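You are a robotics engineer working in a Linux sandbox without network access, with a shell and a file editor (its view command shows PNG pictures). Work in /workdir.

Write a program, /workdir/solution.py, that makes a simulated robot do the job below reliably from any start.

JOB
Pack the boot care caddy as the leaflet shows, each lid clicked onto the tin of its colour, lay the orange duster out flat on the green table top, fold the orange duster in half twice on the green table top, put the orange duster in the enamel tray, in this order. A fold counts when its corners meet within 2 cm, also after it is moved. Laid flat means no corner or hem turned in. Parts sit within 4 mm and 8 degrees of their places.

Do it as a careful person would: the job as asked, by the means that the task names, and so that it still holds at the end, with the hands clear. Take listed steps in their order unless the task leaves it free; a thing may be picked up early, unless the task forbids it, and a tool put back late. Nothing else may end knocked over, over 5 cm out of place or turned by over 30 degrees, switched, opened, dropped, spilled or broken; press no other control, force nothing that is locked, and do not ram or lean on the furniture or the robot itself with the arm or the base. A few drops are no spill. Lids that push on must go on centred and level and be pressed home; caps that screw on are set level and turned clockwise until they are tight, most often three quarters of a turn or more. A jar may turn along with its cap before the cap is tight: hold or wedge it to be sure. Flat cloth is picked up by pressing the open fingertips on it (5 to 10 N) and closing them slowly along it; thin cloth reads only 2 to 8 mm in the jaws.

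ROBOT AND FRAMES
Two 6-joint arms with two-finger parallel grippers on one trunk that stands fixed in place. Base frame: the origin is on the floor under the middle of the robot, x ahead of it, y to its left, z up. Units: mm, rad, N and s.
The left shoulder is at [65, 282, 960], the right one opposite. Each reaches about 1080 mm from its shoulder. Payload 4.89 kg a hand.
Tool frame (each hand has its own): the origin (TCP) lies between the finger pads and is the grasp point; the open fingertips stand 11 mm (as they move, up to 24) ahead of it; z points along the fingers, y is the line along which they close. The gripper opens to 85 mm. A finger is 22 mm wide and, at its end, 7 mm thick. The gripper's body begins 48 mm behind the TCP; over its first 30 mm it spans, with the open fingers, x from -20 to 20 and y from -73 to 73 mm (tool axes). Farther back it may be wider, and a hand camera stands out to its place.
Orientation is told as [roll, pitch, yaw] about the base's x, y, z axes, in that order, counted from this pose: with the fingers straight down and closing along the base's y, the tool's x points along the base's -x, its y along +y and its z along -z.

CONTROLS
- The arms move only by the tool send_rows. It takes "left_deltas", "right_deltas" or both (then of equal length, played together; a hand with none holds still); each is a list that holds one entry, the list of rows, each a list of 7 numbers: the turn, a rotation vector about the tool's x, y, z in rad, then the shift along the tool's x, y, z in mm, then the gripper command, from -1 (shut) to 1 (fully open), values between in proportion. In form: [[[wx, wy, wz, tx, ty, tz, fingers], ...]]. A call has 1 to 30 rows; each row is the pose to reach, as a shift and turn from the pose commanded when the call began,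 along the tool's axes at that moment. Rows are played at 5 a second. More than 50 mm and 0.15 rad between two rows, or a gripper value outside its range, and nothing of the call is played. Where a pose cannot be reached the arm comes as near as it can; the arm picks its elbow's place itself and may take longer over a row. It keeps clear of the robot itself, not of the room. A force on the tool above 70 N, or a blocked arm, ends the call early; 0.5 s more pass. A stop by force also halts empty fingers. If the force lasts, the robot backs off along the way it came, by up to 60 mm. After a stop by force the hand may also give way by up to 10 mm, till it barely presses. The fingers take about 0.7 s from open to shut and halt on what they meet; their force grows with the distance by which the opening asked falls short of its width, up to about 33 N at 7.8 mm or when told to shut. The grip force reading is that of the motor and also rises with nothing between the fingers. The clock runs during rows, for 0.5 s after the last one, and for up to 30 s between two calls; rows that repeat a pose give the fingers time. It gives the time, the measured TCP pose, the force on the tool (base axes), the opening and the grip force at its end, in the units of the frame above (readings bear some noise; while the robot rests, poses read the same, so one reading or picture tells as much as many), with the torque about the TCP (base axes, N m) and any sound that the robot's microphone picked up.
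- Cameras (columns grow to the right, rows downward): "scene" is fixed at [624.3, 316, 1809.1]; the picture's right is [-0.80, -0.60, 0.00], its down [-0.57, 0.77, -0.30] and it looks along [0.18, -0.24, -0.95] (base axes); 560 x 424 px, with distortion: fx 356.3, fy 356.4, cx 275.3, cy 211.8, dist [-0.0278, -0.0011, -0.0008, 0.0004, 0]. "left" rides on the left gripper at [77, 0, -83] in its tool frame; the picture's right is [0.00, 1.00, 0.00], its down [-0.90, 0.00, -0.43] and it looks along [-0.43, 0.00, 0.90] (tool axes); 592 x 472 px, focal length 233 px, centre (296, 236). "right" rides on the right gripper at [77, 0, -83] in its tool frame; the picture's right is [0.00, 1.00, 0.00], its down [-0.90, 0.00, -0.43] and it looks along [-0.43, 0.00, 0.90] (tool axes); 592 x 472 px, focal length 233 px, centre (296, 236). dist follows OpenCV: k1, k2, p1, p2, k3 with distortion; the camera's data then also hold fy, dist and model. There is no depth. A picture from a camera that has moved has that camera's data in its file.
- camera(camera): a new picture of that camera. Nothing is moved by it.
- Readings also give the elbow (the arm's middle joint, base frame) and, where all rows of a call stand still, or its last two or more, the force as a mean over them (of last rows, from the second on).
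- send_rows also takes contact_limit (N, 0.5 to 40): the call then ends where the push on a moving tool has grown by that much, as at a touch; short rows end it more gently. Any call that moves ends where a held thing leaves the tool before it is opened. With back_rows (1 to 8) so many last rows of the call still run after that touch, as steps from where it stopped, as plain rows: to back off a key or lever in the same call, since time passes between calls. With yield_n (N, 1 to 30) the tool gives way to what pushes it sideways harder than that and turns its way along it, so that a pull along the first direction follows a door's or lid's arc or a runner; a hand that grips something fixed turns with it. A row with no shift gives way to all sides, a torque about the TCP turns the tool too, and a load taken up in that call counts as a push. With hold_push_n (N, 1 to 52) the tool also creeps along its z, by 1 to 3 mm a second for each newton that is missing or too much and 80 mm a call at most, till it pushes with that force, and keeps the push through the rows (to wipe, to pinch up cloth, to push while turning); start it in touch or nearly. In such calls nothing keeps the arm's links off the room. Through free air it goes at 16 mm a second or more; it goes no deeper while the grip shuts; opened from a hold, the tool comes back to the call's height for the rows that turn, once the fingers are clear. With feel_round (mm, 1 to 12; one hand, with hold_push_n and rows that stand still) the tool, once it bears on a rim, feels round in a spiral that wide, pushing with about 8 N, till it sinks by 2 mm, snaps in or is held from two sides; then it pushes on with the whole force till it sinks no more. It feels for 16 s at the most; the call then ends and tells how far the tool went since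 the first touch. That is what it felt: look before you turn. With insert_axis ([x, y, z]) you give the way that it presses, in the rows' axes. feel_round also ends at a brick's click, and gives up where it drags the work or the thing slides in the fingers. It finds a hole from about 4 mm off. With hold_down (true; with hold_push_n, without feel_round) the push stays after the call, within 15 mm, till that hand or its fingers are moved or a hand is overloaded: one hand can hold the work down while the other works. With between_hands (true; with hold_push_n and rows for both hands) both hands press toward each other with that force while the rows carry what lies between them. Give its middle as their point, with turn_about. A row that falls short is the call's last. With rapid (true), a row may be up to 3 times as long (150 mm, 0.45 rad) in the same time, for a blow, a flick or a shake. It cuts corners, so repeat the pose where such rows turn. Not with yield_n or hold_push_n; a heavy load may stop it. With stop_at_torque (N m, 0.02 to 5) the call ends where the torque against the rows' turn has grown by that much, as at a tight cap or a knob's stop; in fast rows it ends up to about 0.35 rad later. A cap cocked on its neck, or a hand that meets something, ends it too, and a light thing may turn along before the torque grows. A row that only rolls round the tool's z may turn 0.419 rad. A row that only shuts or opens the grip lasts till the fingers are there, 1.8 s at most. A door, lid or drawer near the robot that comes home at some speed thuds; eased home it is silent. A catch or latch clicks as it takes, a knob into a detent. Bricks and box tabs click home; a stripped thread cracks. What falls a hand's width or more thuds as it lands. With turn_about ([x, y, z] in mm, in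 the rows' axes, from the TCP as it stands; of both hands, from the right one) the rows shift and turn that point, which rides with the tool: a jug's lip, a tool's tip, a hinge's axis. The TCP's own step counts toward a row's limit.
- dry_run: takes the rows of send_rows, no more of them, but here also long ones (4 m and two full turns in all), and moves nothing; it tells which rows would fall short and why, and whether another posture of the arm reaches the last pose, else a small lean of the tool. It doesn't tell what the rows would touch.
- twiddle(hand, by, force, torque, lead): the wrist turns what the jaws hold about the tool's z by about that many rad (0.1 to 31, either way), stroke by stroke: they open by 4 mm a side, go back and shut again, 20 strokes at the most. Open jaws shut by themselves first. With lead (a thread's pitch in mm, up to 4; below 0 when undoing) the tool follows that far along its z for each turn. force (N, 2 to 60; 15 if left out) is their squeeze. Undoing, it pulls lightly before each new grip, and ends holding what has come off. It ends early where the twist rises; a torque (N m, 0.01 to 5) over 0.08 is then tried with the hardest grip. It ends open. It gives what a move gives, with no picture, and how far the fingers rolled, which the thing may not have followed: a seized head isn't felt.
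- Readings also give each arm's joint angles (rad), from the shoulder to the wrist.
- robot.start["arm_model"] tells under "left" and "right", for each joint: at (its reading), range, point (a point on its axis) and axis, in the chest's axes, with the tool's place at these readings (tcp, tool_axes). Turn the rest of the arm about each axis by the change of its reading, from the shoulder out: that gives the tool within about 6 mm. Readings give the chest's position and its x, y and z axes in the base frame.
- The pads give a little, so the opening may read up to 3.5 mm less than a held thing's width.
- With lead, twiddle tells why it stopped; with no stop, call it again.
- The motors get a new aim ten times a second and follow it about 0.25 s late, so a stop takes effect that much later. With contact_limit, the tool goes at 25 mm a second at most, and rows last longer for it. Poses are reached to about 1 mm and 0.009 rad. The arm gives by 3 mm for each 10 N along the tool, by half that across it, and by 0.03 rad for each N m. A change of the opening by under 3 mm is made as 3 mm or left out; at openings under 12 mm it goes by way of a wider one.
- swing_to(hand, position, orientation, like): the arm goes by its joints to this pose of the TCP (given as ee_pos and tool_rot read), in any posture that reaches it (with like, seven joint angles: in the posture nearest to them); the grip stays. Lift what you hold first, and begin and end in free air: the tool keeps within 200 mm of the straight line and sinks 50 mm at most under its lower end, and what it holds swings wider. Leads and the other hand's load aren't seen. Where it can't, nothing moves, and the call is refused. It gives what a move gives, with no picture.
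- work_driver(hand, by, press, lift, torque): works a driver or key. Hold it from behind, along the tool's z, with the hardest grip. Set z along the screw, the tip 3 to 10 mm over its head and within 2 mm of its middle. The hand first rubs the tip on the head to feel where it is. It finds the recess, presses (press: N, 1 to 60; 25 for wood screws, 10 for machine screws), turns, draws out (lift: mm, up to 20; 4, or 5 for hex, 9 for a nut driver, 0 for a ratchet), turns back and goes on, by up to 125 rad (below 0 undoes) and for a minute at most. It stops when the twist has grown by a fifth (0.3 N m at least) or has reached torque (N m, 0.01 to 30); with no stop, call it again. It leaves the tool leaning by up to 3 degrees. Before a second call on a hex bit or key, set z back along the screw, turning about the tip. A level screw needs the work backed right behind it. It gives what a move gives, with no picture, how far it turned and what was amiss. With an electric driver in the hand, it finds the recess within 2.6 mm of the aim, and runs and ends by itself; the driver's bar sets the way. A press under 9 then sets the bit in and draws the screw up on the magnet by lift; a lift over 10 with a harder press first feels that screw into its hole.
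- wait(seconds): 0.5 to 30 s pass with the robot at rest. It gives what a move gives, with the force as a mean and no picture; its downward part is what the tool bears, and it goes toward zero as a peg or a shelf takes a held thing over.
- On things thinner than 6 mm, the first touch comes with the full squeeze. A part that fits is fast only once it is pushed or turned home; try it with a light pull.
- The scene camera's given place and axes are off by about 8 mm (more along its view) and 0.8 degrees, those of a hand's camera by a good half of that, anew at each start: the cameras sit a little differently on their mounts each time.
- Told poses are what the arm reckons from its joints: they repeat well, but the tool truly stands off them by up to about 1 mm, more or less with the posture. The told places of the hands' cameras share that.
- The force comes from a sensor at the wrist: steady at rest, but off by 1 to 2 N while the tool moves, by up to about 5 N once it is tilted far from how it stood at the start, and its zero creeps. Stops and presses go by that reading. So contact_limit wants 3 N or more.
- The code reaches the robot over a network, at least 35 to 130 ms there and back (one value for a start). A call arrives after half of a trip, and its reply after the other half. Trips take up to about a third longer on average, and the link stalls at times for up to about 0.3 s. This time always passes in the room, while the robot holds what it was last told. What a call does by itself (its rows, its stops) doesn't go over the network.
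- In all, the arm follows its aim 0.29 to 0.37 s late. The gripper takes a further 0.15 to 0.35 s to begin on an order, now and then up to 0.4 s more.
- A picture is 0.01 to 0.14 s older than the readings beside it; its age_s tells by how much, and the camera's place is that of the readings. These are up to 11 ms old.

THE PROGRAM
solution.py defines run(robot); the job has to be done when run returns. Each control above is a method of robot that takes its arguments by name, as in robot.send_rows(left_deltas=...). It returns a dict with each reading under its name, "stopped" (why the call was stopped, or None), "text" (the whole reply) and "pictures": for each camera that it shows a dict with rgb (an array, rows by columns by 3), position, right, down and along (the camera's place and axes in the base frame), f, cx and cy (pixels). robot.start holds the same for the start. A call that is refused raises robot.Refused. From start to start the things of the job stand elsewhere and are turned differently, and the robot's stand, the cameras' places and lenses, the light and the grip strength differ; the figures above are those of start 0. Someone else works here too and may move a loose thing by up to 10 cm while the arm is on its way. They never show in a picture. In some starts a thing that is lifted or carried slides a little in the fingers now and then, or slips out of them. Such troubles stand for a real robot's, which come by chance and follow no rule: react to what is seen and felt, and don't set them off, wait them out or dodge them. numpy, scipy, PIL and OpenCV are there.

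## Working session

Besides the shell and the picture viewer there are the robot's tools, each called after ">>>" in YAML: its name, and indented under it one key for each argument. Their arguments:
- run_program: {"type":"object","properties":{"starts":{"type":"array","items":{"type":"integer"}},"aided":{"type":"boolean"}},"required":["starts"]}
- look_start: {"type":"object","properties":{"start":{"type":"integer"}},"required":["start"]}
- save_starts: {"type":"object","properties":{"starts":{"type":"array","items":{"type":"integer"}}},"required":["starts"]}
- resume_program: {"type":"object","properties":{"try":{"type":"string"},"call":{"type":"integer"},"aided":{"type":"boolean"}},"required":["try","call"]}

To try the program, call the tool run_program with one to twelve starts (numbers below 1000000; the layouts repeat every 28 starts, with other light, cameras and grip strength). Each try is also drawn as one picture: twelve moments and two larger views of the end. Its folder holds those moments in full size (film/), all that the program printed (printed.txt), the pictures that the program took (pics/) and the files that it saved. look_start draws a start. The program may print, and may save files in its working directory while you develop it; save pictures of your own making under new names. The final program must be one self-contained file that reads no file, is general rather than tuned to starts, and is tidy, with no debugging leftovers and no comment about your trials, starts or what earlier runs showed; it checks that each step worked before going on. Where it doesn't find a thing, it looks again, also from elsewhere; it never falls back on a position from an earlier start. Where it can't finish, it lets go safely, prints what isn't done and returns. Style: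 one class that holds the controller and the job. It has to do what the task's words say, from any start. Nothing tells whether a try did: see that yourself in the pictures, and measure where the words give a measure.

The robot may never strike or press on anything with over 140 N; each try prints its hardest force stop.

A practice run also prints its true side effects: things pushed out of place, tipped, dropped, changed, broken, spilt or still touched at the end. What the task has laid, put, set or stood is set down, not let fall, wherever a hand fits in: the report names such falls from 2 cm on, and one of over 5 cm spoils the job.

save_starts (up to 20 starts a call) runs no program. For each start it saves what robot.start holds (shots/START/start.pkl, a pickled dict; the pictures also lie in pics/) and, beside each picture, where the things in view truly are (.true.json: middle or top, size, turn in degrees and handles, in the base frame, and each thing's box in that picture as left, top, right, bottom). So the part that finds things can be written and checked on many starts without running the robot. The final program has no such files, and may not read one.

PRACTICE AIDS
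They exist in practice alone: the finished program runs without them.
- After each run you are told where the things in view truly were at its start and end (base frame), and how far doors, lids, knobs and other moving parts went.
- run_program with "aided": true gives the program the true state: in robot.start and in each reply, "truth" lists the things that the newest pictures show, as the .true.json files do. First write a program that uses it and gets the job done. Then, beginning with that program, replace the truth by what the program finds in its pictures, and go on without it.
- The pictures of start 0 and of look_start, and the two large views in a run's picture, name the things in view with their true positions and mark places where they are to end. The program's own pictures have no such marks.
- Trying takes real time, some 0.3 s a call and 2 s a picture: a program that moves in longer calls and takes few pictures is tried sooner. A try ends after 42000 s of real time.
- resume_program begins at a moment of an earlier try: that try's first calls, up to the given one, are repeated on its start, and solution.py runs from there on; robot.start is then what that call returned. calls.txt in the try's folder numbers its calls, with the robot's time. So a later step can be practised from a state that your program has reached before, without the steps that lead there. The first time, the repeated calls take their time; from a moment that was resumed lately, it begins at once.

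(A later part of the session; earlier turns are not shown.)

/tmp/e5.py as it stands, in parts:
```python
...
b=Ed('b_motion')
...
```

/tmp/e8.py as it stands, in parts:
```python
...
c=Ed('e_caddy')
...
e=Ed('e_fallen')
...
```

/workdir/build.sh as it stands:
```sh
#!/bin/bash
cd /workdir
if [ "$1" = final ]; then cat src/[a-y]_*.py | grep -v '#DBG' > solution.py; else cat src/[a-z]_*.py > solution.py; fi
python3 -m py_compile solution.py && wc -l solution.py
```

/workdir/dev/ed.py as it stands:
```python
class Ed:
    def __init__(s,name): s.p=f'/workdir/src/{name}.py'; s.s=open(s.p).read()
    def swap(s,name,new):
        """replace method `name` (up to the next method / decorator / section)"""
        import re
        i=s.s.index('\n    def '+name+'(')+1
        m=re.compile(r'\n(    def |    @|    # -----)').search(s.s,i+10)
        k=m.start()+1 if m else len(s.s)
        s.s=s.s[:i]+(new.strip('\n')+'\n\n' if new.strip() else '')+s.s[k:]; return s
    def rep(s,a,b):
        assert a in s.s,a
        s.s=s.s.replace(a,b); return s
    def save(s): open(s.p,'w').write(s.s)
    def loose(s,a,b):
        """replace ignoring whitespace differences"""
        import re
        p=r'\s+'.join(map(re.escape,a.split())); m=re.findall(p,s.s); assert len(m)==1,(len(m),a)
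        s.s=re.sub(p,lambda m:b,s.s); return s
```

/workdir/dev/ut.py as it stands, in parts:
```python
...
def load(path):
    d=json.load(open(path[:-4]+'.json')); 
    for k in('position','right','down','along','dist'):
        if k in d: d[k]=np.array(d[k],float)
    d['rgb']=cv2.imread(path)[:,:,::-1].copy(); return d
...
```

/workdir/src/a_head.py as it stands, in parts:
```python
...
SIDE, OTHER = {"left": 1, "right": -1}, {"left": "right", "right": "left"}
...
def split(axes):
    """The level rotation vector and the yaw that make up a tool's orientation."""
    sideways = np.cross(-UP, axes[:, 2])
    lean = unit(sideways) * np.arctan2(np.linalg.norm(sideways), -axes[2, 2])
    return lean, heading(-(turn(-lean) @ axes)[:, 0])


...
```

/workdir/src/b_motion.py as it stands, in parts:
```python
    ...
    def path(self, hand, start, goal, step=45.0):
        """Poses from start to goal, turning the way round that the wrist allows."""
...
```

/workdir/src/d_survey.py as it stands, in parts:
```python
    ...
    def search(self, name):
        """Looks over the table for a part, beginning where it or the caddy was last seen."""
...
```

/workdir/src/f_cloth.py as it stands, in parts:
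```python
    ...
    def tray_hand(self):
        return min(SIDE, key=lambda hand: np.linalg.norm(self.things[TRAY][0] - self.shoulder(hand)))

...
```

View /workdir/v/a.png

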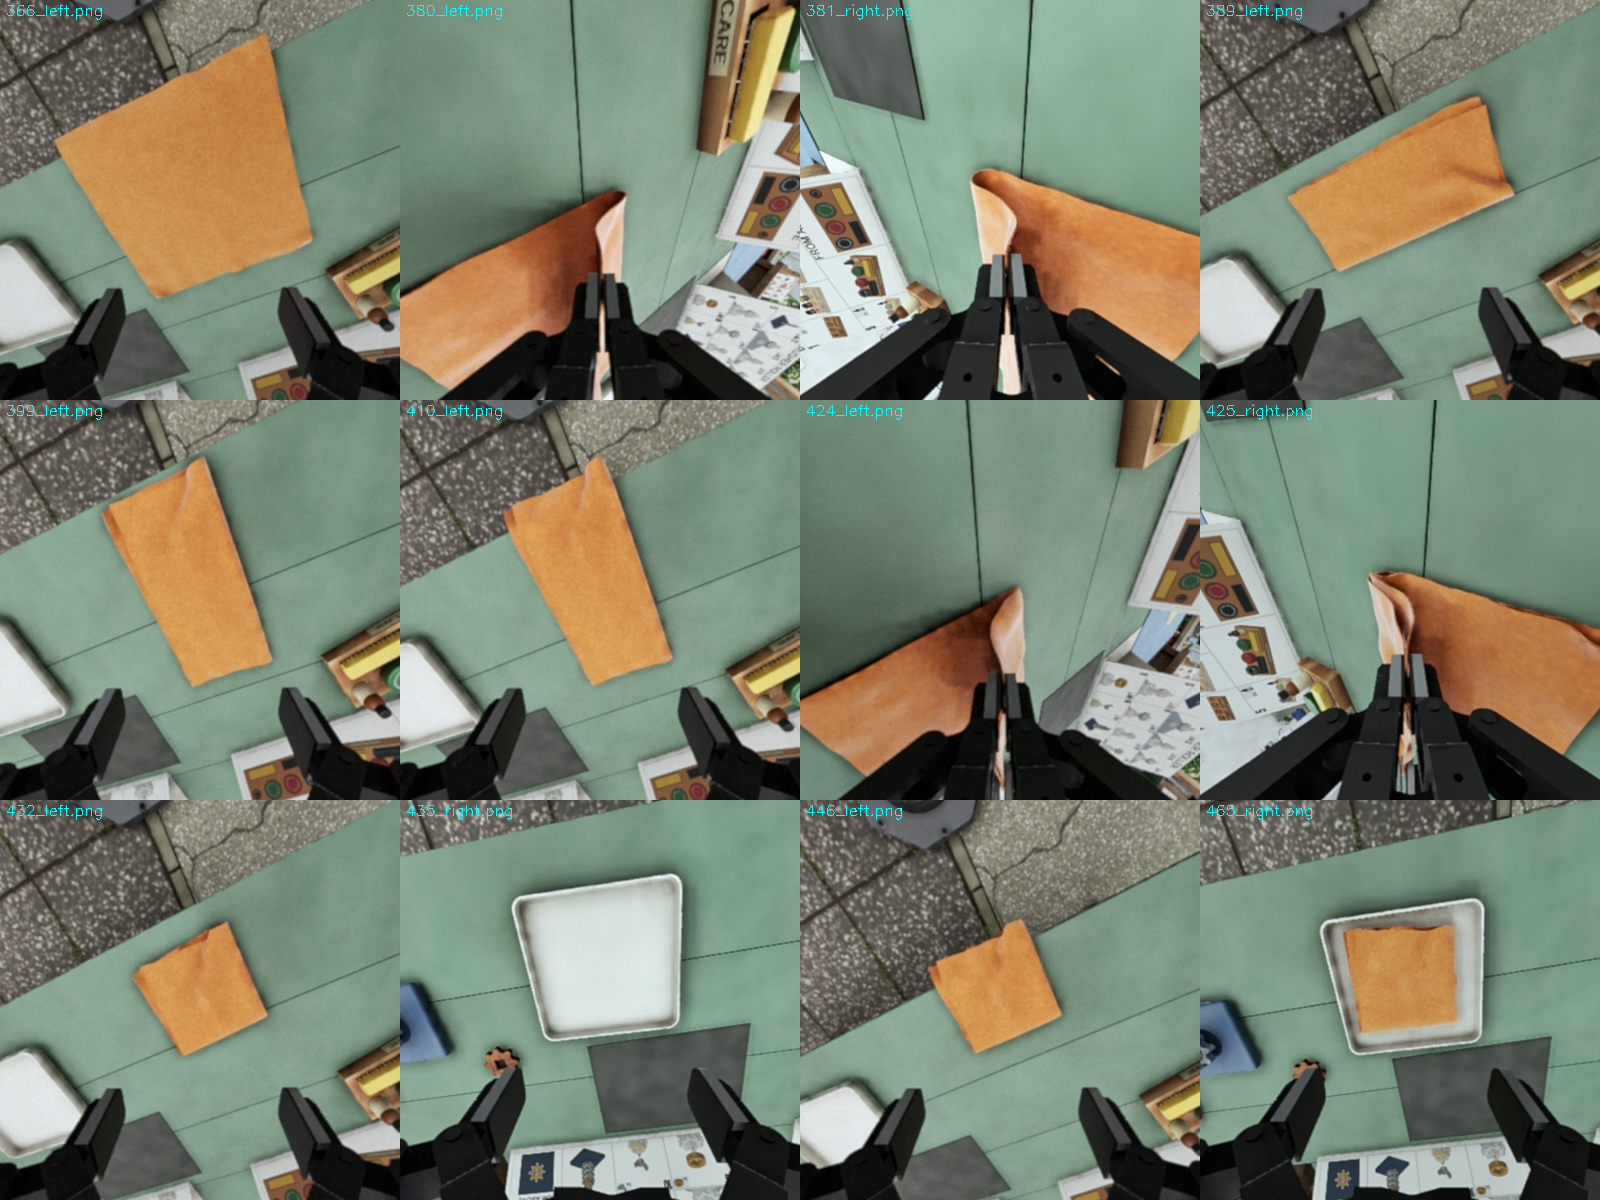

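```bash
cd /workdir; cat > dev/t81.py <<'E'
import re,glob,sys,numpy as np,pickle
np.set_printoptions(precision=0,suppress=True,linewidth=200)
A={2:[],3:[],4:[]}
for d in sorted(x for a in sys.argv[1:] for x in glob.glob(f'/workdir/runs/{a}*/dbg.txt')):
    if re.search('094_start41[68]|095_start418',d): continue
    try: L={e['call']:e for e in pickle.load(open(d[:-7]+'log.pkl','rb'))}; b=L[max(L)]['extra']['bench']
    except Exception: continue
    if not b: continue
    tops=[]; out={}; sh=[]
    for l in open(d):
        if ' CLOTH ' in l and '[[' in l: c=np.array(eval(re.search(r'\[\[.*\]\]',l)[0]),float)
        if ' shifts ' in l: tops.append(c[:,2]>780)
        m=re.match(r' *(\d+) .*ROUND done ([34])',l)
        if m and len(tops)>=2:
            t1,t2=tops[-2:]; order=[np.flatnonzero((t1==a)&(t2==k))[0] for a,k in ((1,0),(0,0),(0,1),(1,1))]
            cen=np.array(L[int(m[1])]['truth']['orange duster']['centre'][:2]); g=cen-c[:,:2].mean(0); g/=np.linalg.norm(g)
            if m[2]=='3': s=np.sign(g@b.aside)
            n=np.array([-g[1],g[0]])*s; u,v=(g+n)/2**.5,(g-n)/2**.5
            q=c[order]-c.mean(0); out[int(m[2])]=np.r_[q[:,:2]@u,q[:,:2]@v,q[3,2]-q[0,2]]
    if 4 in out:
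        for k in out: A[k].append(out[k])
        print(d.split('/')[-2][:3],d.split('/')[-2][-3:],*[' '.join('%3d'%round(x) for x in out[k][i:j])+' |' for i,j in ((0,4),(4,8),(8,9)) for k in (3,4)])
np.set_printoptions(precision=1)
for k in (3,4): print(k,np.mean(A[k],0),np.std(A[k],0))
print(np.std(np.array(A[4])-A[3],0))
pickle.dump(A,open('/tmp/A.pkl','wb'))
E
python3 dev/t81.py 094 095 096 097 098
```

```text
094 400   3   0  -2  -1 |   0  -1   0   1 |   3   3  -3  -4 |   2   2  -3  -2 |   4 |   6 |
094 401  -2  -1   1   1 |  -8  -3   5   6 |   5   3  -4  -5 |   0   2  -1  -1 |  10 |  12 |
094 403   1   0   0  -1 |  -1   0   1   1 |   4   2  -3  -3 |   0   0  -1   0 |   5 |   5 |
094 405   0   1  -3   3 |  -3   1  -1   3 |   1   1  -1   0 |  -1  -1  -1   4 |  16 |  15 |
094 407   0   2  -2   0 |  -2   2   0   1 |   5   2  -2  -4 |   2   0  -1   0 |   6 |   6 |
094 408   0  -1   0   0 |  -5  -1   3   3 |  -2  -6   4   3 |  -1  -4   2   2 |  11 |   9 |
094 410   0   1   1  -1 |  -2   0   2   0 |   1   1  -2   1 |  -1  -1  -1   3 |   8 |  10 |
094 412   0  -1  -1   1 |  -4   1   0   2 |   1   2  -3   0 |  -2   0  -1   4 |   7 |   6 |
094 419   0  -1  -1   2 |  -2  -1   0   3 |   3   6  -6  -4 |   2   5  -6  -1 |   6 |   7 |
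095 419   2   0  -4   2 |   0   0  -2   3 |   4   4  -5  -2 |   3   2  -3  -1 |   5 |   5 |
095 420   1  -1  -1   2 |  -5  -2   2   5 |   2   2  -2  -3 |  -2   0   0   1 |  10 |  14 |
095 421   4  -1  -3   1 |  -2   0   0   2 |  -1  -2   2   1 |  -3  -3   3   3 |   7 |   8 |
095 422   1  -1  -1   0 |  -2   0   0   2 |   1   3  -3  -1 |   0   1  -2   1 |   5 |   5 |
095 423   3  -1  -3   1 |   0   0  -3   2 |  -2   6  -4   0 |  -3   3  -3   3 |   9 |   5 |
095 425   0   1  -1   1 |  -5   1   1   3 |   2   0   0  -2 |   0  -2   2   0 |   6 |   8 |
095 426   2   0  -1  -1 |   0   0   0   0 |   3   5  -5  -3 |   1   2  -4   0 |   4 |   5 |
095 427  -1   1  -2   1 |  -3   1   0   3 |   2   2  -4   0 |   0   1  -3   2 |  12 |  11 |
095 436  -4  -1   0   5 |  -5  -2   1   6 |  -1   0  -6   6 |  -3  -3  -5  11 |  21 |  20 |
096 329  -1  -1   0   2 | -10  -1   5   6 |  -2   1  -2   3 |   9  -3  -6   0 |   5 |   7 |
097 436  -5  12  -5  -2 |  -9  12  -3  -1 |   1  -5   4  -1 |  -1  -7   5   2 |   5 |   5 |
098 418  -2   0  -2   3 |  -3   1  -2   5 |   3   1  -3   0 |   0  -1  -1   3 |   5 |   5 |
3 [ 0.1  0.4 -1.3  0.9  1.6  1.4 -2.2 -0.8  8. ] [2.1 2.8 1.6 1.7 2.1 3.  2.8 2.7 4.2]
4 [-3.3  0.3  0.4  2.6  0.1 -0.4 -1.4  1.6  8.3] [2.7 2.8 2.  2.  2.6 2.6 2.7 2.6 4. ]
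[1.8 0.9 1.2 1.  3.  1.2 1.4 1.7 1.7]
```

```bash
cd /workdir; python3 - <<'E'
import pickle,numpy as np,itertools
A=pickle.load(open('/tmp/A.pkl','rb'))
def D(k,du,dv,e):
    a=np.array(A[k]); u=a[:,:4]+[e,0,du,du+e]; v=a[:,4:8]+[0,0,dv,dv]; z=a[:,8:]*[0,.25,.55,1]
    p=np.stack([u,v,z],-1); return np.linalg.norm(p[:,:,None]-p[:,None],axis=-1).max((1,2))
R=sorted(((np.mean(D(4,*x)**4)*.7+.3*np.mean(D(3,*x)**4))**.25,x) for x in itertools.product(range(-7,2),range(-3,4),range(-3,3)))
for s,x in R[:3]+[r for r in R if r[1] in((0,0,0),(-3,0,0),(-4,0,0))]: print(round(s,1),x,np.sort(D(4,*x))[-8:].round(),np.sort(D(3,*x))[-5:].round())
E
```

```text
14.7 (-3, -1, 1) [11. 11. 16. 16. 16. 19. 21. 25.] [14. 15. 16. 22. 22.]
14.7 (-3, -1, 2) [11. 11. 16. 16. 16. 19. 21. 25.] [15. 15. 16. 22. 22.]
14.7 (-2, -1, 2) [11. 12. 16. 16. 17. 19. 20. 26.] [14. 15. 16. 21. 23.]
14.8 (-4, 0, 0) [11. 11. 15. 15. 16. 18. 22. 26.] [14. 14. 16. 22. 23.]
14.8 (-3, 0, 0) [11. 11. 16. 16. 16. 19. 22. 26.] [13. 14. 16. 22. 23.]
15.3 (0, 0, 0) [12. 13. 17. 17. 18. 21. 22. 27.] [12. 14. 16. 20. 24.]
```

```bash
cd /workdir; cat > /tmp/e.py <<'E'
import sys; sys.path.insert(0,'/workdir/dev')
from ed import Ed
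Ed('f_cloth').rep('''        middle = places["right"] + row / 2 + np.mean(shifts, 0) - 4.5 * ahead
''','''        allowance = 3 * (layers - 1) * SIDE[self.tray_hand()] * aside - 4.5 * ahead
        middle = places["right"] + row / 2 + np.mean(shifts, 0) + allowance
''').save()
E
python3 /tmp/e.py; sed -i 's/^BUDGET *= *1700/BUDGET=2000/' src/z_debug.py; grep -n "BUDGET" src/z_debug.py | cut -c1-100; ./build.sh
```

```text
86:BUDGET=2000
90:    if done<4 and self.robot.t>BUDGET+400*(done>0): raise SystemError('budget')
2640 solution.py
```

>>> run_program:
  starts: [439,441,443,445,435,444,446,464]
  aided: true

```text
start 439: the program ran to its end; ended at 1119 s after 513 calls; force stops 0; side effects: none; picture: runs/100_start439/film.png
truly, at the start (base frame, mm): boot care caddy middle [969.0, 362.0, 753.0], turned -78.0 degrees; black polish tin middle [765.0, 204.0, 757.0], turned 37.0 degrees; red polish tin middle [852.0, 43.0, 757.0], turned 48.0 degrees; green polish tin middle [707.0, 409.0, 757.0], turned -85.0 degrees; black shoe brush middle [854.0, 159.0, 757.0], turned 109.0 degrees; yellow shoe brush middle [792.0, 389.0, 757.0], turned -77.0 degrees; leather oil bottle middle [657.0, 175.0, 777.0], turned -33.0 degrees; black tin lid middle [668.0, 246.0, 746.0], turned -90.0 degrees; red tin lid middle [620.0, 460.0, 746.0], turned -179.0 degrees; green tin lid middle [622.0, 342.0, 746.0], turned -139.0 degrees; orange duster middle [943.0, -335.0, 762.0], its own corners [[1015.0, -256.0, 749.0], [1008.0, -320.0, 757.0], [835.0, -334.0, 741.0], [924.0, -246.0, 745.0]], 27% lying open; green table top top [850.0, -210.0, 740.0], turned -90.0 degrees; tray top [715.0, -183.0, 744.0], turned -97.0 degrees; enamel tray middle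 [715.0, -183.0, 752.0], turned -97.0 degrees
truly, at the end (base frame, mm): boot care caddy middle [974.0, 363.0, 753.0], turned -79.0 degrees; black shoe brush middle [928.0, 416.0, 769.0], turned 101.0 degrees; yellow shoe brush middle [952.0, 294.0, 769.0], turned -79.0 degrees; leather oil bottle middle [1015.0, 266.0, 789.0], turned -16.0 degrees; black tin lid middle [977.0, 458.0, 783.0], turned -36.0 degrees; red tin lid middle [989.0, 391.0, 783.0], turned 151.0 degrees; green tin lid middle [1005.0, 325.0, 783.0], turned -168.0 degrees; orange duster middle [704.0, -185.0, 748.0], its own corners [[632.0, -247.0, 752.0], [627.0, -245.0, 752.0], [630.0, -247.0, 747.0], [627.0, -248.0, 745.0]], 26% lying open; green table top top [850.0, -210.0, 740.0], turned -90.0 degrees; tray top [715.0, -183.0, 744.0], turned -97.0 degrees; roller wing nut middle [790.0, -675.0, 883.0], turned -90.0 degrees; end collar middle [790.0, -675.0, 866.0], turned -90.0 degrees; enamel tray middle [715.0, -183.0, 752.0], turned -97.0 degrees
The job is done.

start 441: the program ran to its end; ended at 1294 s after 612 calls; force stops 0; side effects: none; picture: runs/100_start441/film.png
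truly, at the start (base frame, mm): boot care caddy middle [971.0, 293.0, 753.0], turned 71.0 degrees; black polish tin middle [813.0, 226.0, 757.0], turned 80.0 degrees; red polish tin middle [762.0, -12.0, 757.0], turned 163.0 degrees; green polish tin middle [727.0, 379.0, 757.0], turned -102.0 degrees; black shoe brush middle [641.0, 356.0, 757.0], turned 73.0 degrees; yellow shoe brush middle [972.0, 17.0, 757.0], turned -15.0 degrees; leather oil bottle middle [859.0, 8.0, 777.0], turned -105.0 degrees; black tin lid middle [740.0, 129.0, 746.0], turned -80.0 degrees; red tin lid middle [646.0, 207.0, 746.0], turned -174.0 degrees; green tin lid middle [820.0, 318.0, 746.0], turned -91.0 degrees; orange duster middle [937.0, -371.0, 763.0], its own corners [[977.0, -300.0, 744.0], [1018.0, -361.0, 750.0], [834.0, -388.0, 741.0], [888.0, -286.0, 745.0]], 25% lying open; green table top top [850.0, -260.0, 740.0], turned -90.0 degrees; tray top [728.0, -339.0, 744.0], turned -95.0 degrees; enamel tray middle [728.0, -339.0, 752.0], turned -95.0 degrees
truly, at the end (base frame, mm): boot care caddy middle [970.0, 294.0, 753.0], turned 72.0 degrees; black polish tin middle [920.0, 213.0, 769.0], turned 80.0 degrees; red polish tin middle [942.0, 277.0, 769.0], turned -173.0 degrees; green polish tin middle [962.0, 343.0, 769.0], turned -118.0 degrees; black shoe brush middle [982.0, 223.0, 769.0], turned 72.0 degrees; yellow shoe brush middle [1022.0, 340.0, 769.0], turned 70.0 degrees; leather oil bottle middle [981.0, 398.0, 789.0], turned -34.0 degrees; black tin lid middle [920.0, 213.0, 783.0], turned -57.0 degrees; red tin lid middle [942.0, 277.0, 783.0], turned -139.0 degrees; green tin lid middle [962.0, 343.0, 783.0], turned -70.0 degrees; orange duster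 middle [718.0, -346.0, 748.0], its own corners [[640.0, -404.0, 748.0], [642.0, -404.0, 750.0], [643.0, -404.0, 753.0], [641.0, -407.0, 747.0]], 26% lying open; green table top top [850.0, -260.0, 740.0], turned -90.0 degrees; tray top [728.0, -339.0, 744.0], turned -95.0 degrees; enamel tray middle [728.0, -339.0, 752.0], turned -95.0 degrees
The job is done.

start 443: the program ran to its end; ended at 823 s after 409 calls; force stops 0; side effects: none; picture: runs/100_start443/film.png
truly, at the start (base frame, mm): boot care caddy middle [935.0, 182.0, 753.0], turned -89.0 degrees; black polish tin middle [737.0, 289.0, 757.0], turned -96.0 degrees; red polish tin middle [816.0, 249.0, 757.0], turned -29.0 degrees; green polish tin middle [740.0, 385.0, 757.0], turned -99.0 degrees; black shoe brush middle [750.0, 151.0, 757.0], turned -168.0 degrees; yellow shoe brush middle [807.0, 371.0, 757.0], turned -88.0 degrees; leather oil bottle middle [791.0, -40.0, 777.0], turned 62.0 degrees; black tin lid middle [771.0, 51.0, 746.0], turned 163.0 degrees; red tin lid middle [640.0, 385.0, 746.0], turned 4.0 degrees; green tin lid middle [649.0, 237.0, 746.0], turned -77.0 degrees; orange duster middle [938.0, -355.0, 764.0], its own corners [[1019.0, -285.0, 755.0], [1014.0, -360.0, 744.0], [832.0, -346.0, 741.0], [908.0, -253.0, 744.0]], 28% lying open; green table top top [850.0, -260.0, 740.0], turned -90.0 degrees; tray top [727.0, -310.0, 744.0], turned -95.0 degrees; enamel tray middle [727.0, -310.0, 752.0], turned -95.0 degrees
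truly, at the end (base frame, mm): boot care caddy middle [976.0, 181.0, 753.0], turned -90.0 degrees; black polish tin middle [999.0, 274.0, 769.0], turned -102.0 degrees; red polish tin middle [999.0, 205.0, 769.0], turned -35.0 degrees; black shoe brush middle [941.0, 241.0, 769.0], turned 90.0 degrees; yellow shoe brush middle [940.0, 118.0, 769.0], turned 89.0 degrees; leather oil bottle middle [997.0, 78.0, 789.0], turned 79.0 degrees; black tin lid middle [999.0, 274.0, 783.0], turned 169.0 degrees; red tin lid middle [999.0, 205.0, 783.0], turned -51.0 degrees; green tin lid middle [998.0, 137.0, 783.0], turned -120.0 degrees; orange duster middle [719.0, -320.0, 751.0], its own corners [[638.0, -376.0, 745.0], [639.0, -371.0, 748.0], [637.0, -376.0, 749.0], [642.0, -376.0, 754.0]], 25% lying open; green table top top [850.0, -260.0, 740.0], turned -90.0 degrees; tray top [727.0, -310.0, 744.0], turned -95.0 degrees; enamel tray middle [727.0, -310.0, 752.0], turned -95.0 degrees
The job is done.

start 445: the program ran to its end; ended at 1775 s after 821 calls; force stops 0; side effects: none; picture: runs/100_start445/film.png
truly, at the start (base frame, mm): boot care caddy middle [924.0, 208.0, 753.0], turned 80.0 degrees; black polish tin middle [743.0, 326.0, 757.0], turned -113.0 degrees; red polish tin middle [727.0, 228.0, 757.0], turned 84.0 degrees; green polish tin middle [662.0, 305.0, 757.0], turned 92.0 degrees; black shoe brush middle [808.0, 248.0, 757.0], turned -90.0 degrees; yellow shoe brush middle [808.0, 376.0, 757.0], turned -87.0 degrees; leather oil bottle middle [740.0, -28.0, 777.0], turned -106.0 degrees; black tin lid middle [726.0, 73.0, 746.0], turned -177.0 degrees; red tin lid middle [643.0, 154.0, 746.0], turned 28.0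 degrees; green tin lid middle [657.0, 388.0, 746.0], turned -115.0 degrees; orange duster middle [938.0, -340.0, 763.0], its own corners [[1023.0, -273.0, 744.0], [1026.0, -338.0, 744.0], [852.0, -335.0, 741.0], [924.0, -251.0, 747.0]], 26% lying open; green table top top [850.0, -260.0, 740.0], turned -90.0 degrees; tray top [738.0, -381.0, 744.0], turned -86.0 degrees; enamel tray middle [738.0, -381.0, 752.0], turned -86.0 degrees
truly, at the end (base frame, mm): boot care caddy middle [961.0, 214.0, 753.0], turned 90.0 degrees; black polish tin middle [939.0, 122.0, 769.0], turned -143.0 degrees; red polish tin middle [938.0, 189.0, 769.0], turned 90.0 degrees; green polish tin middle [937.0, 257.0, 769.0], turned 100.0 degrees; black shoe brush middle [996.0, 153.0, 769.0], turned 91.0 degrees; yellow shoe brush middle [994.0, 276.0, 769.0], turned -90.0 degrees; leather oil bottle middle [937.0, 316.0, 789.0], turned -16.0 degrees; black tin lid middle [939.0, 122.0, 783.0], turned -171.0 degrees; red tin lid middle [938.0, 189.0, 783.0], turned 83.0 degrees; green tin lid middle [937.0, 257.0, 783.0], turned -83.0 degrees; orange duster middle [727.0, -388.0, 749.0], its own corners [[660.0, -458.0, 750.0], [665.0, -460.0, 750.0], [663.0, -459.0, 757.0], [662.0, -462.0, 749.0]], 26% lying open; green table top top [850.0, -260.0, 740.0], turned -90.0 degrees; tray top [738.0, -381.0, 744.0], turned -86.0 degrees; enamel tray middle [738.0, -381.0, 752.0], turned -86.0 degrees
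The job is done.

start 435: the program ran to its end; ended at 814 s after 411 calls; force stops 0; side effects: none; picture: runs/100_start435/film.png
truly, at the start (base frame, mm): boot care caddy middle [933.0, 289.0, 753.0], turned -93.0 degrees; black polish tin middle [742.0, 292.0, 757.0], turned -83.0 degrees; red polish tin middle [729.0, -8.0, 757.0], turned -81.0 degrees; green polish tin middle [739.0, 406.0, 757.0], turned -92.0 degrees; black shoe brush middle [815.0, 225.0, 757.0], turned -95.0 degrees; yellow shoe brush middle [832.0, 344.0, 757.0], turned -91.0 degrees; leather oil bottle middle [646.0, -24.0, 777.0], turned -79.0 degrees; black tin lid middle [676.0, 108.0, 746.0], turned -2.0 degrees; red tin lid middle [633.0, 396.0, 746.0], turned 173.0 degrees; green tin lid middle [623.0, 238.0, 746.0], turned -97.0 degrees; orange duster middle [942.0, -343.0, 764.0], its own corners [[1014.0, -277.0, 744.0], [1023.0, -350.0, 754.0], [845.0, -333.0, 764.0], [917.0, -237.0, 747.0]], 28% lying open; green table top top [850.0, -260.0, 740.0], turned -90.0 degrees; tray top [747.0, -314.0, 744.0], turned -87.0 degrees; enamel tray middle [747.0, -314.0, 752.0], turned -87.0 degrees
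truly, at the end (base frame, mm): boot care caddy middle [933.0, 289.0, 753.0], turned -93.0 degrees; red polish tin middle [957.0, 312.0, 769.0], turned -54.0 degrees; green polish tin middle [953.0, 243.0, 769.0], turned -98.0 degrees; black shoe brush middle [902.0, 354.0, 769.0], turned -93.0 degrees; yellow shoe brush middle [895.0, 227.0, 769.0], turned 87.0 degrees; leather oil bottle middle [950.0, 185.0, 789.0], turned -123.0 degrees; black tin lid middle [962.0, 380.0, 783.0], turned 10.0 degrees; red tin lid middle [957.0, 312.0, 783.0], turned -161.0 degrees; green tin lid middle [953.0, 243.0, 783.0], turned -58.0 degrees; orange duster middle [736.0, -321.0, 748.0], its own corners [[670.0, -390.0, 755.0], [668.0, -390.0, 752.0], [668.0, -389.0, 747.0], [672.0, -397.0, 745.0]], 27% lying open; green table top top [850.0, -260.0, 740.0], turned -90.0 degrees; tray top [747.0, -315.0, 744.0], turned -87.0 degrees; enamel tray middle [747.0, -315.0, 752.0], turned -87.0 degrees
The job is done.

start 444: the program ran to its end; ended at 831 s after 427 calls; force stops 0; side effects: none; picture: runs/100_start444/film.png
truly, at the start (base frame, mm): boot care caddy middle [979.0, 297.0, 753.0], turned 106.0 degrees; black polish tin middle [748.0, 321.0, 757.0], turned 94.0 degrees; red polish tin middle [829.0, 10.0, 757.0], turned 95.0 degrees; green polish tin middle [738.0, 426.0, 757.0], turned 54.0 degrees; black shoe brush middle [774.0, 139.0, 757.0], turned 19.0 degrees; yellow shoe brush middle [849.0, 264.0, 757.0], turned -99.0 degrees; leather oil bottle middle [857.0, 110.0, 777.0], turned 168.0 degrees; black tin lid middle [636.0, 167.0, 746.0], turned 133.0 degrees; red tin lid middle [643.0, 361.0, 746.0], turned -80.0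 degrees; green tin lid middle [640.0, 272.0, 746.0], turned -177.0 degrees; orange duster middle [948.0, -381.0, 762.0], its own corners [[1019.0, -314.0, 744.0], [1040.0, -382.0, 747.0], [845.0, -397.0, 741.0], [926.0, -295.0, 744.0]], 28% lying open; green table top top [850.0, -260.0, 740.0], turned -90.0 degrees; tray top [732.0, -331.0, 744.0], turned -99.0 degrees; enamel tray middle [732.0, -331.0, 752.0], turned -99.0 degrees
truly, at the end (base frame, mm): boot care caddy middle [979.0, 297.0, 753.0], turned 106.0 degrees; black polish tin middle [982.0, 203.0, 769.0], turned 92.0 degrees; red polish tin middle [963.0, 268.0, 769.0], turned 114.0 degrees; green polish tin middle [946.0, 333.0, 769.0], turned 40.0 degrees; black shoe brush middle [1028.0, 247.0, 769.0], turned -74.0 degrees; yellow shoe brush middle [996.0, 367.0, 769.0], turned -75.0 degrees; leather oil bottle middle [929.0, 391.0, 789.0], turned 128.0 degrees; black tin lid middle [982.0, 203.0, 783.0], turned 131.0 degrees; red tin lid middle [963.0, 268.0, 783.0], turned -120.0 degrees; green tin lid middle [946.0, 333.0, 783.0], turned 154.0 degrees; orange duster middle [728.0, -347.0, 750.0], its own corners [[656.0, -409.0, 745.0], [653.0, -404.0, 745.0], [650.0, -407.0, 749.0], [653.0, -401.0, 751.0]], 26% lying open; green table top top [850.0, -260.0, 740.0], turned -90.0 degrees; tray top [732.0, -331.0, 744.0], turned -99.0 degrees; enamel tray middle [732.0, -331.0, 752.0], turned -99.0 degrees
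The job is done.

start 446: the program ran to its end; ended at 866 s after 438 calls; force stops 0; side effects: none; picture: runs/100_start446/film.png
truly, at the start (base frame, mm): boot care caddy middle [447.0, 510.0, 753.0], turned -149.0 degrees; black polish tin middle [256.0, 471.0, 757.0], turned 92.0 degrees; red polish tin middle [417.0, 298.0, 757.0], turned 1.0 degrees; green polish tin middle [250.0, 324.0, 757.0], turned -26.0 degrees; black shoe brush middle [545.0, 334.0, 757.0], turned 164.0 degrees; yellow shoe brush middle [367.0, 368.0, 757.0], turned 179.0 degrees; leather oil bottle middle [335.0, 318.0, 777.0], turned 123.0 degrees; black tin lid middle [524.0, 222.0, 746.0], turned 120.0 degrees; red tin lid middle [269.0, 226.0, 746.0], turned 165.0 degrees; green tin lid middle [410.0, 211.0, 746.0], turned 18.0 degrees; orange duster middle [970.0, 499.0, 764.0], its own corners [[906.0, 569.0, 744.0], [968.0, 591.0, 744.0], [960.0, 415.0, 760.0], [877.0, 482.0, 744.0]], 26% lying open; green table top top [910.0, 400.0, 740.0], turned 0.0 degrees; tray top [957.0, 314.0, 744.0], turned 0.0 degrees; leaflet middle [445.0, 734.0, 873.0], turned 0.0 degrees
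truly, at the end (base frame, mm): boot care caddy middle [443.0, 546.0, 753.0], turned -162.0 degrees; black shoe brush middle [491.0, 597.0, 769.0], turned -163.0 degrees; yellow shoe brush middle [374.0, 561.0, 769.0], turned -162.0 degrees; leather oil bottle middle [351.0, 494.0, 789.0], turned 128.0 degrees; black tin lid middle [537.0, 552.0, 783.0], turned 149.0 degrees; red tin lid middle [472.0, 532.0, 783.0], turned -166.0 degrees; green tin lid middle [409.0, 512.0, 783.0], turned 48.0 degrees; orange duster middle [949.0, 307.0, 749.0], its own corners [[877.0, 240.0, 752.0], [880.0, 235.0, 745.0], [884.0, 238.0, 747.0], [878.0, 240.0, 747.0]], 26% lying open; green table top top [910.0, 400.0, 740.0], turned 0.0 degrees; tray top [957.0, 314.0, 744.0], turned 0.0 degrees; leaflet middle [445.0, 735.0, 873.0], turned 0.0 degrees
The job is done.

start 464: the program ran to its end; ended at 844 s after 401 calls; force stops 0; side effects: none; picture: runs/100_start464/film.png
truly, at the start (base frame, mm): boot care caddy middle [390.0, 502.0, 753.0], turned 174.0 degrees; black polish tin middle [329.0, 377.0, 757.0], turned -131.0 degrees; red polish tin middle [705.0, 268.0, 757.0], turned -172.0 degrees; green polish tin middle [361.0, 247.0, 757.0], turned -103.0 degrees; black shoe brush middle [572.0, 257.0, 757.0], turned 99.0 degrees; yellow shoe brush middle [359.0, 309.0, 757.0], turned -3.0 degrees; leather oil bottle middle [648.0, 386.0, 777.0], turned -17.0 degrees; black tin lid middle [447.0, 171.0, 746.0], turned -31.0 degrees; red tin lid middle [318.0, 157.0, 746.0], turned 13.0 degrees; green tin lid middle [472.0, 321.0, 746.0], turned -122.0 degrees; orange duster middle [1020.0, 445.0, 762.0], its own corners [[944.0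, 520.0, 744.0], [1028.0, 547.0, 751.0], [1024.0, 371.0, 762.0], [937.0, 374.0, 745.0]], 25% lying open; green table top top [960.0, 350.0, 740.0], turned 0.0 degrees; tray top [923.0, 227.0, 744.0], turned 7.0 degrees; leaflet middle [495.0, 684.0, 873.0], turned 0.0 degrees
truly, at the end (base frame, mm): boot care caddy middle [391.0, 502.0, 753.0], turned 174.0 degrees; black shoe brush middle [458.0, 530.0, 769.0], turned 175.0 degrees; yellow shoe brush middle [333.0, 542.0, 769.0], turned -6.0 degrees; leather oil bottle middle [286.0, 489.0, 789.0], turned -10.0 degrees; black tin lid middle [481.0, 471.0, 783.0], turned 12.0 degrees; red tin lid middle [413.0, 478.0, 783.0], turned 68.0 degrees; green tin lid middle [345.0, 483.0, 783.0], turned -80.0 degrees; orange duster middle [915.0, 210.0, 748.0], its own corners [[854.0, 135.0, 747.0], [850.0, 136.0, 747.0], [848.0, 138.0, 752.0], [853.0, 135.0, 745.0]], 26% lying open; green table top top [960.0, 350.0, 740.0], turned 0.0 degrees; tray top [924.0, 227.0, 744.0], turned 7.0 degrees; leaflet middle [495.0, 684.0, 873.0], turned 0.0 degrees
The job is done.
```

```bash
cd /workdir; cat > dev/s2.sh <<'E'
#!/bin/bash
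cd /workdir; dev/sum.sh $1 2>&1 | grep . | sed 's/<[a-z_,]*,\([a-z_]*,[a-z_]*\)>/<\1>/g; s/ p[0-9.]*\(\/[0-9.]*\)\?//g' | cut -c1-1100
E
chmod +x dev/s2.sh; dev/s2.sh 100; python3 dev/t70.py 100 | tail -10
```

```text
100_start435 slip@29 [185:D0 0.28] dodge SPREAD [277:D0 0.5] wipe(91) wipe(1) [298:D0 0.99] tauten(16) [308:D1 0.99 min268 top15] c2.0/1.5 [339:D2 0.51 [6, 7]] [349:D2 0.51 [6, 8]] c2.8/2.4 [380:D3 0.26 max12] c4.1 [410:D4 0.27 max12] 
100_start439 [172:D0 0.27] SPREAD [235:D0 0.44] wipe(74) wipe(2) [255:D0 0.48] wipe(87) wipe(4) [278:D0 0.51] SPREAD [340:D0 0.56] wipe(5) [351:D0 0.72] wipe(-104) wipe(-9) [372:D0 0.78] turn_over(2) c1.6/1.6 [399:D0 0.87] [409:D1 1.0 min288 top7] c1.9/1.9 [440:D2 0.51 [2, 4]] [450:D2 0.5 [2, 4]] c3.5/2.7 [481:D3 0.27 max9] c4.3 [512:D4 0.26 max9] 
100_start441 [171:D0 0.25] slip@247 !not in the fingers<carry,check_grip> [256:D0 0.19] SPREAD [304:D0 0.46] wipe(-92) wipe(-5) [325:D0 0.54] wipe(135) wipe(39) wipe(0) [362:D0 0.55]x2 SPREAD [410:D0 0.31] SPREAD [450:D0 0.71] turn_over(-9) c1.8/2.1 [477:D0 0.89] [487:D0 0.97] tauten(8) [497:D0 0.97] wipe(-2) [508:D1 0.97 min284 top11] c1.8/1.8 [539:D2 0.51 [4, 10]] [549:D2 0.5 [2, 10]] c2.4/2.4 [580:D3 0.26 max7] c3.8 [611:D4 0.26 max7] 
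100_start443 [187:D0 0.28] [249:D0 0.7] [259:D0 0.74] wipe(-3) [270:D0 0.77] turn_over(1) c1.7/0.0 !corners were not caught<raise_hem,clasp> [294:D0 0.95] [304:D1 0.98 min281 top13] c1.9/1.9 [335:D2 0.5 [2, 8]] [345:D2 0.52 [1, 8]] c2.9/3.6 [376:D3 0.27 max9] c4.1 [408:D4 0.25 max10] 
100_start444 slip@29 [196:D0 0.28] [258:D0 0.68] wipe(-26) wipe(-38) wipe(-4) [289:D0 0.86] turn_over(-5) c0.0/1.9 !corners were not caught<raise_hem,clasp> [313:D0 0.98] [323:D1 0.98 min287 top12] c1.9/1.9 [354:D2 0.5 [2, 7]] [364:D2 0.5 [2, 7]] c2.9/2.9 [395:D3 0.26 max10] c4.0 [426:D4 0.26 max10] 
100_start445 slip@15 [194:D0 0.26] slip@248 !not in the fingers<carry,check_grip> [257:D0 0.28] dodge SPREAD [333:D0 0.3] dodge SPREAD [417:D0 0.32] SPREAD [487:D0 0.67] turn_over(-170) turn_over(-72) turn_over(-2) c0.0/1.5 !corners were not caught<raise_hem,clasp> [531:D0 0.64] [541:D0 0.72] turn_over(-6) c1.5/0.0 !corners were not caught<raise_hem,clasp> [565:D0 0.73] [575:D0 0.73] turn_over(180) turn_over(82) turn_over(3) c2.0/0.4 !corners were not caught<raise_hem,clasp> [619:D0 0.71] [629:D0 0.73] wipe(0) [640:D0 0.98] tauten(6) [650:D0 0.98] tauten(3) [660:D0 0.98] tauten(7) [670:D0 0.98] turn_over(90) turn_over(0) c1.5/1.5 [707:D0 0.84] [717:D1 0.98 min286 top8] c2.0/1.5 [748:D2 0.52 [4, 4]] [758:D2 0.53 [4, 4]] c2.4/2.4 [789:D3 0.26 max9] c4.0 [820:D4 0.26 max9] 
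100_start446 [180:D0 0.26] SPREAD [220:D0 0.65] wipe(2) [233:D0 0.82] [245:D0 0.9] [257:D0 0.93] [267:D0 0.96] [277:D0 0.98] [287:D1 0.98 min280 top10] c0.0/1.5 !corners were not caught<raise_hem,clasp> [325:D1 1.0 min287 top7] c1.5/1.5 [356:D2 0.52 [4, 7]] [366:D2 0.53 [4, 8]] [376:D2 0.52 [4, 8]] c2.9/3.2 [407:D3 0.26 max11] c4.4/0.0 [437:D4 0.26 max9] 
100_start464 [174:D0 0.25] [228:D0 0.63] wipe(-29) wipe(-2) [249:D0 0.83] turn_over(89) turn_over(2) c1.7/1.7 [288:D0 0.88] [298:D1 0.98 min289 top8] c1.7/1.7 [329:D2 0.52 [2, 6]] [339:D2 0.53 [2, 8]] c3.1/2.8 [370:D3 0.26 max10] c4.5/0.0 [400:D4 0.26 max9] 
100_start435 f1 [-3.  5. -2.  5.] f2 [-5.  3.] D3 12 D4 12
100_start439 f1 [-2. -1.  1.  0.] f2 [-3.  5.] D3 9 D4 9
100_start441 f1 [10.  0.  1.  3.] f2 [1. 4.] D3 7 D4 7
100_start443 f1 [ 1. -1.  2. -1.] f2 [-3.  4.] D3 9 D4 10
100_start444 f1 [-0.  1.  6.  3.] f2 [-6.  1.] D3 10 D4 10
100_start445 f1 [ 3.  0. -0.  1.] f2 [2. 6.] D3 9 D4 9
100_start446 f1 [-1. -1.  4.  5.] f2 [-1.  8.] D3 11 D4 9
100_start464 f1 [-1. -1.  3. -2.] f2 [-0.  6.] D3 10 D4 9
1 [-0.5 -0.5  1.5  2. ] [3.9 1.9 2.3 2.5]
2 [-2.   4.3] [2.5 2.2]
```

```bash
cd /workdir && ./build.sh final && python3 dev/lint.py; wc -l solution.py; grep -n "DBG\|truth\|open(" solution.py | head; diff solution.py final_099.py
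```

```text
2461 solution.py
long def locate 49
undefined set()
self unused set() self undefined set()
2462 Counter()
[]
no doc ['__init__', 'project', 'run', 'misfit', 'merit', 'station']
2461 solution.py
2298,2299c2298
<         allowance = 3 * (layers - 1) * SIDE[self.tray_hand()] * aside - 4.5 * ahead
<         middle = places["right"] + row / 2 + np.mean(shifts, 0) + allowance
---
>         middle = places["right"] + row / 2 + np.mean(shifts, 0) - 4.5 * ahead
```

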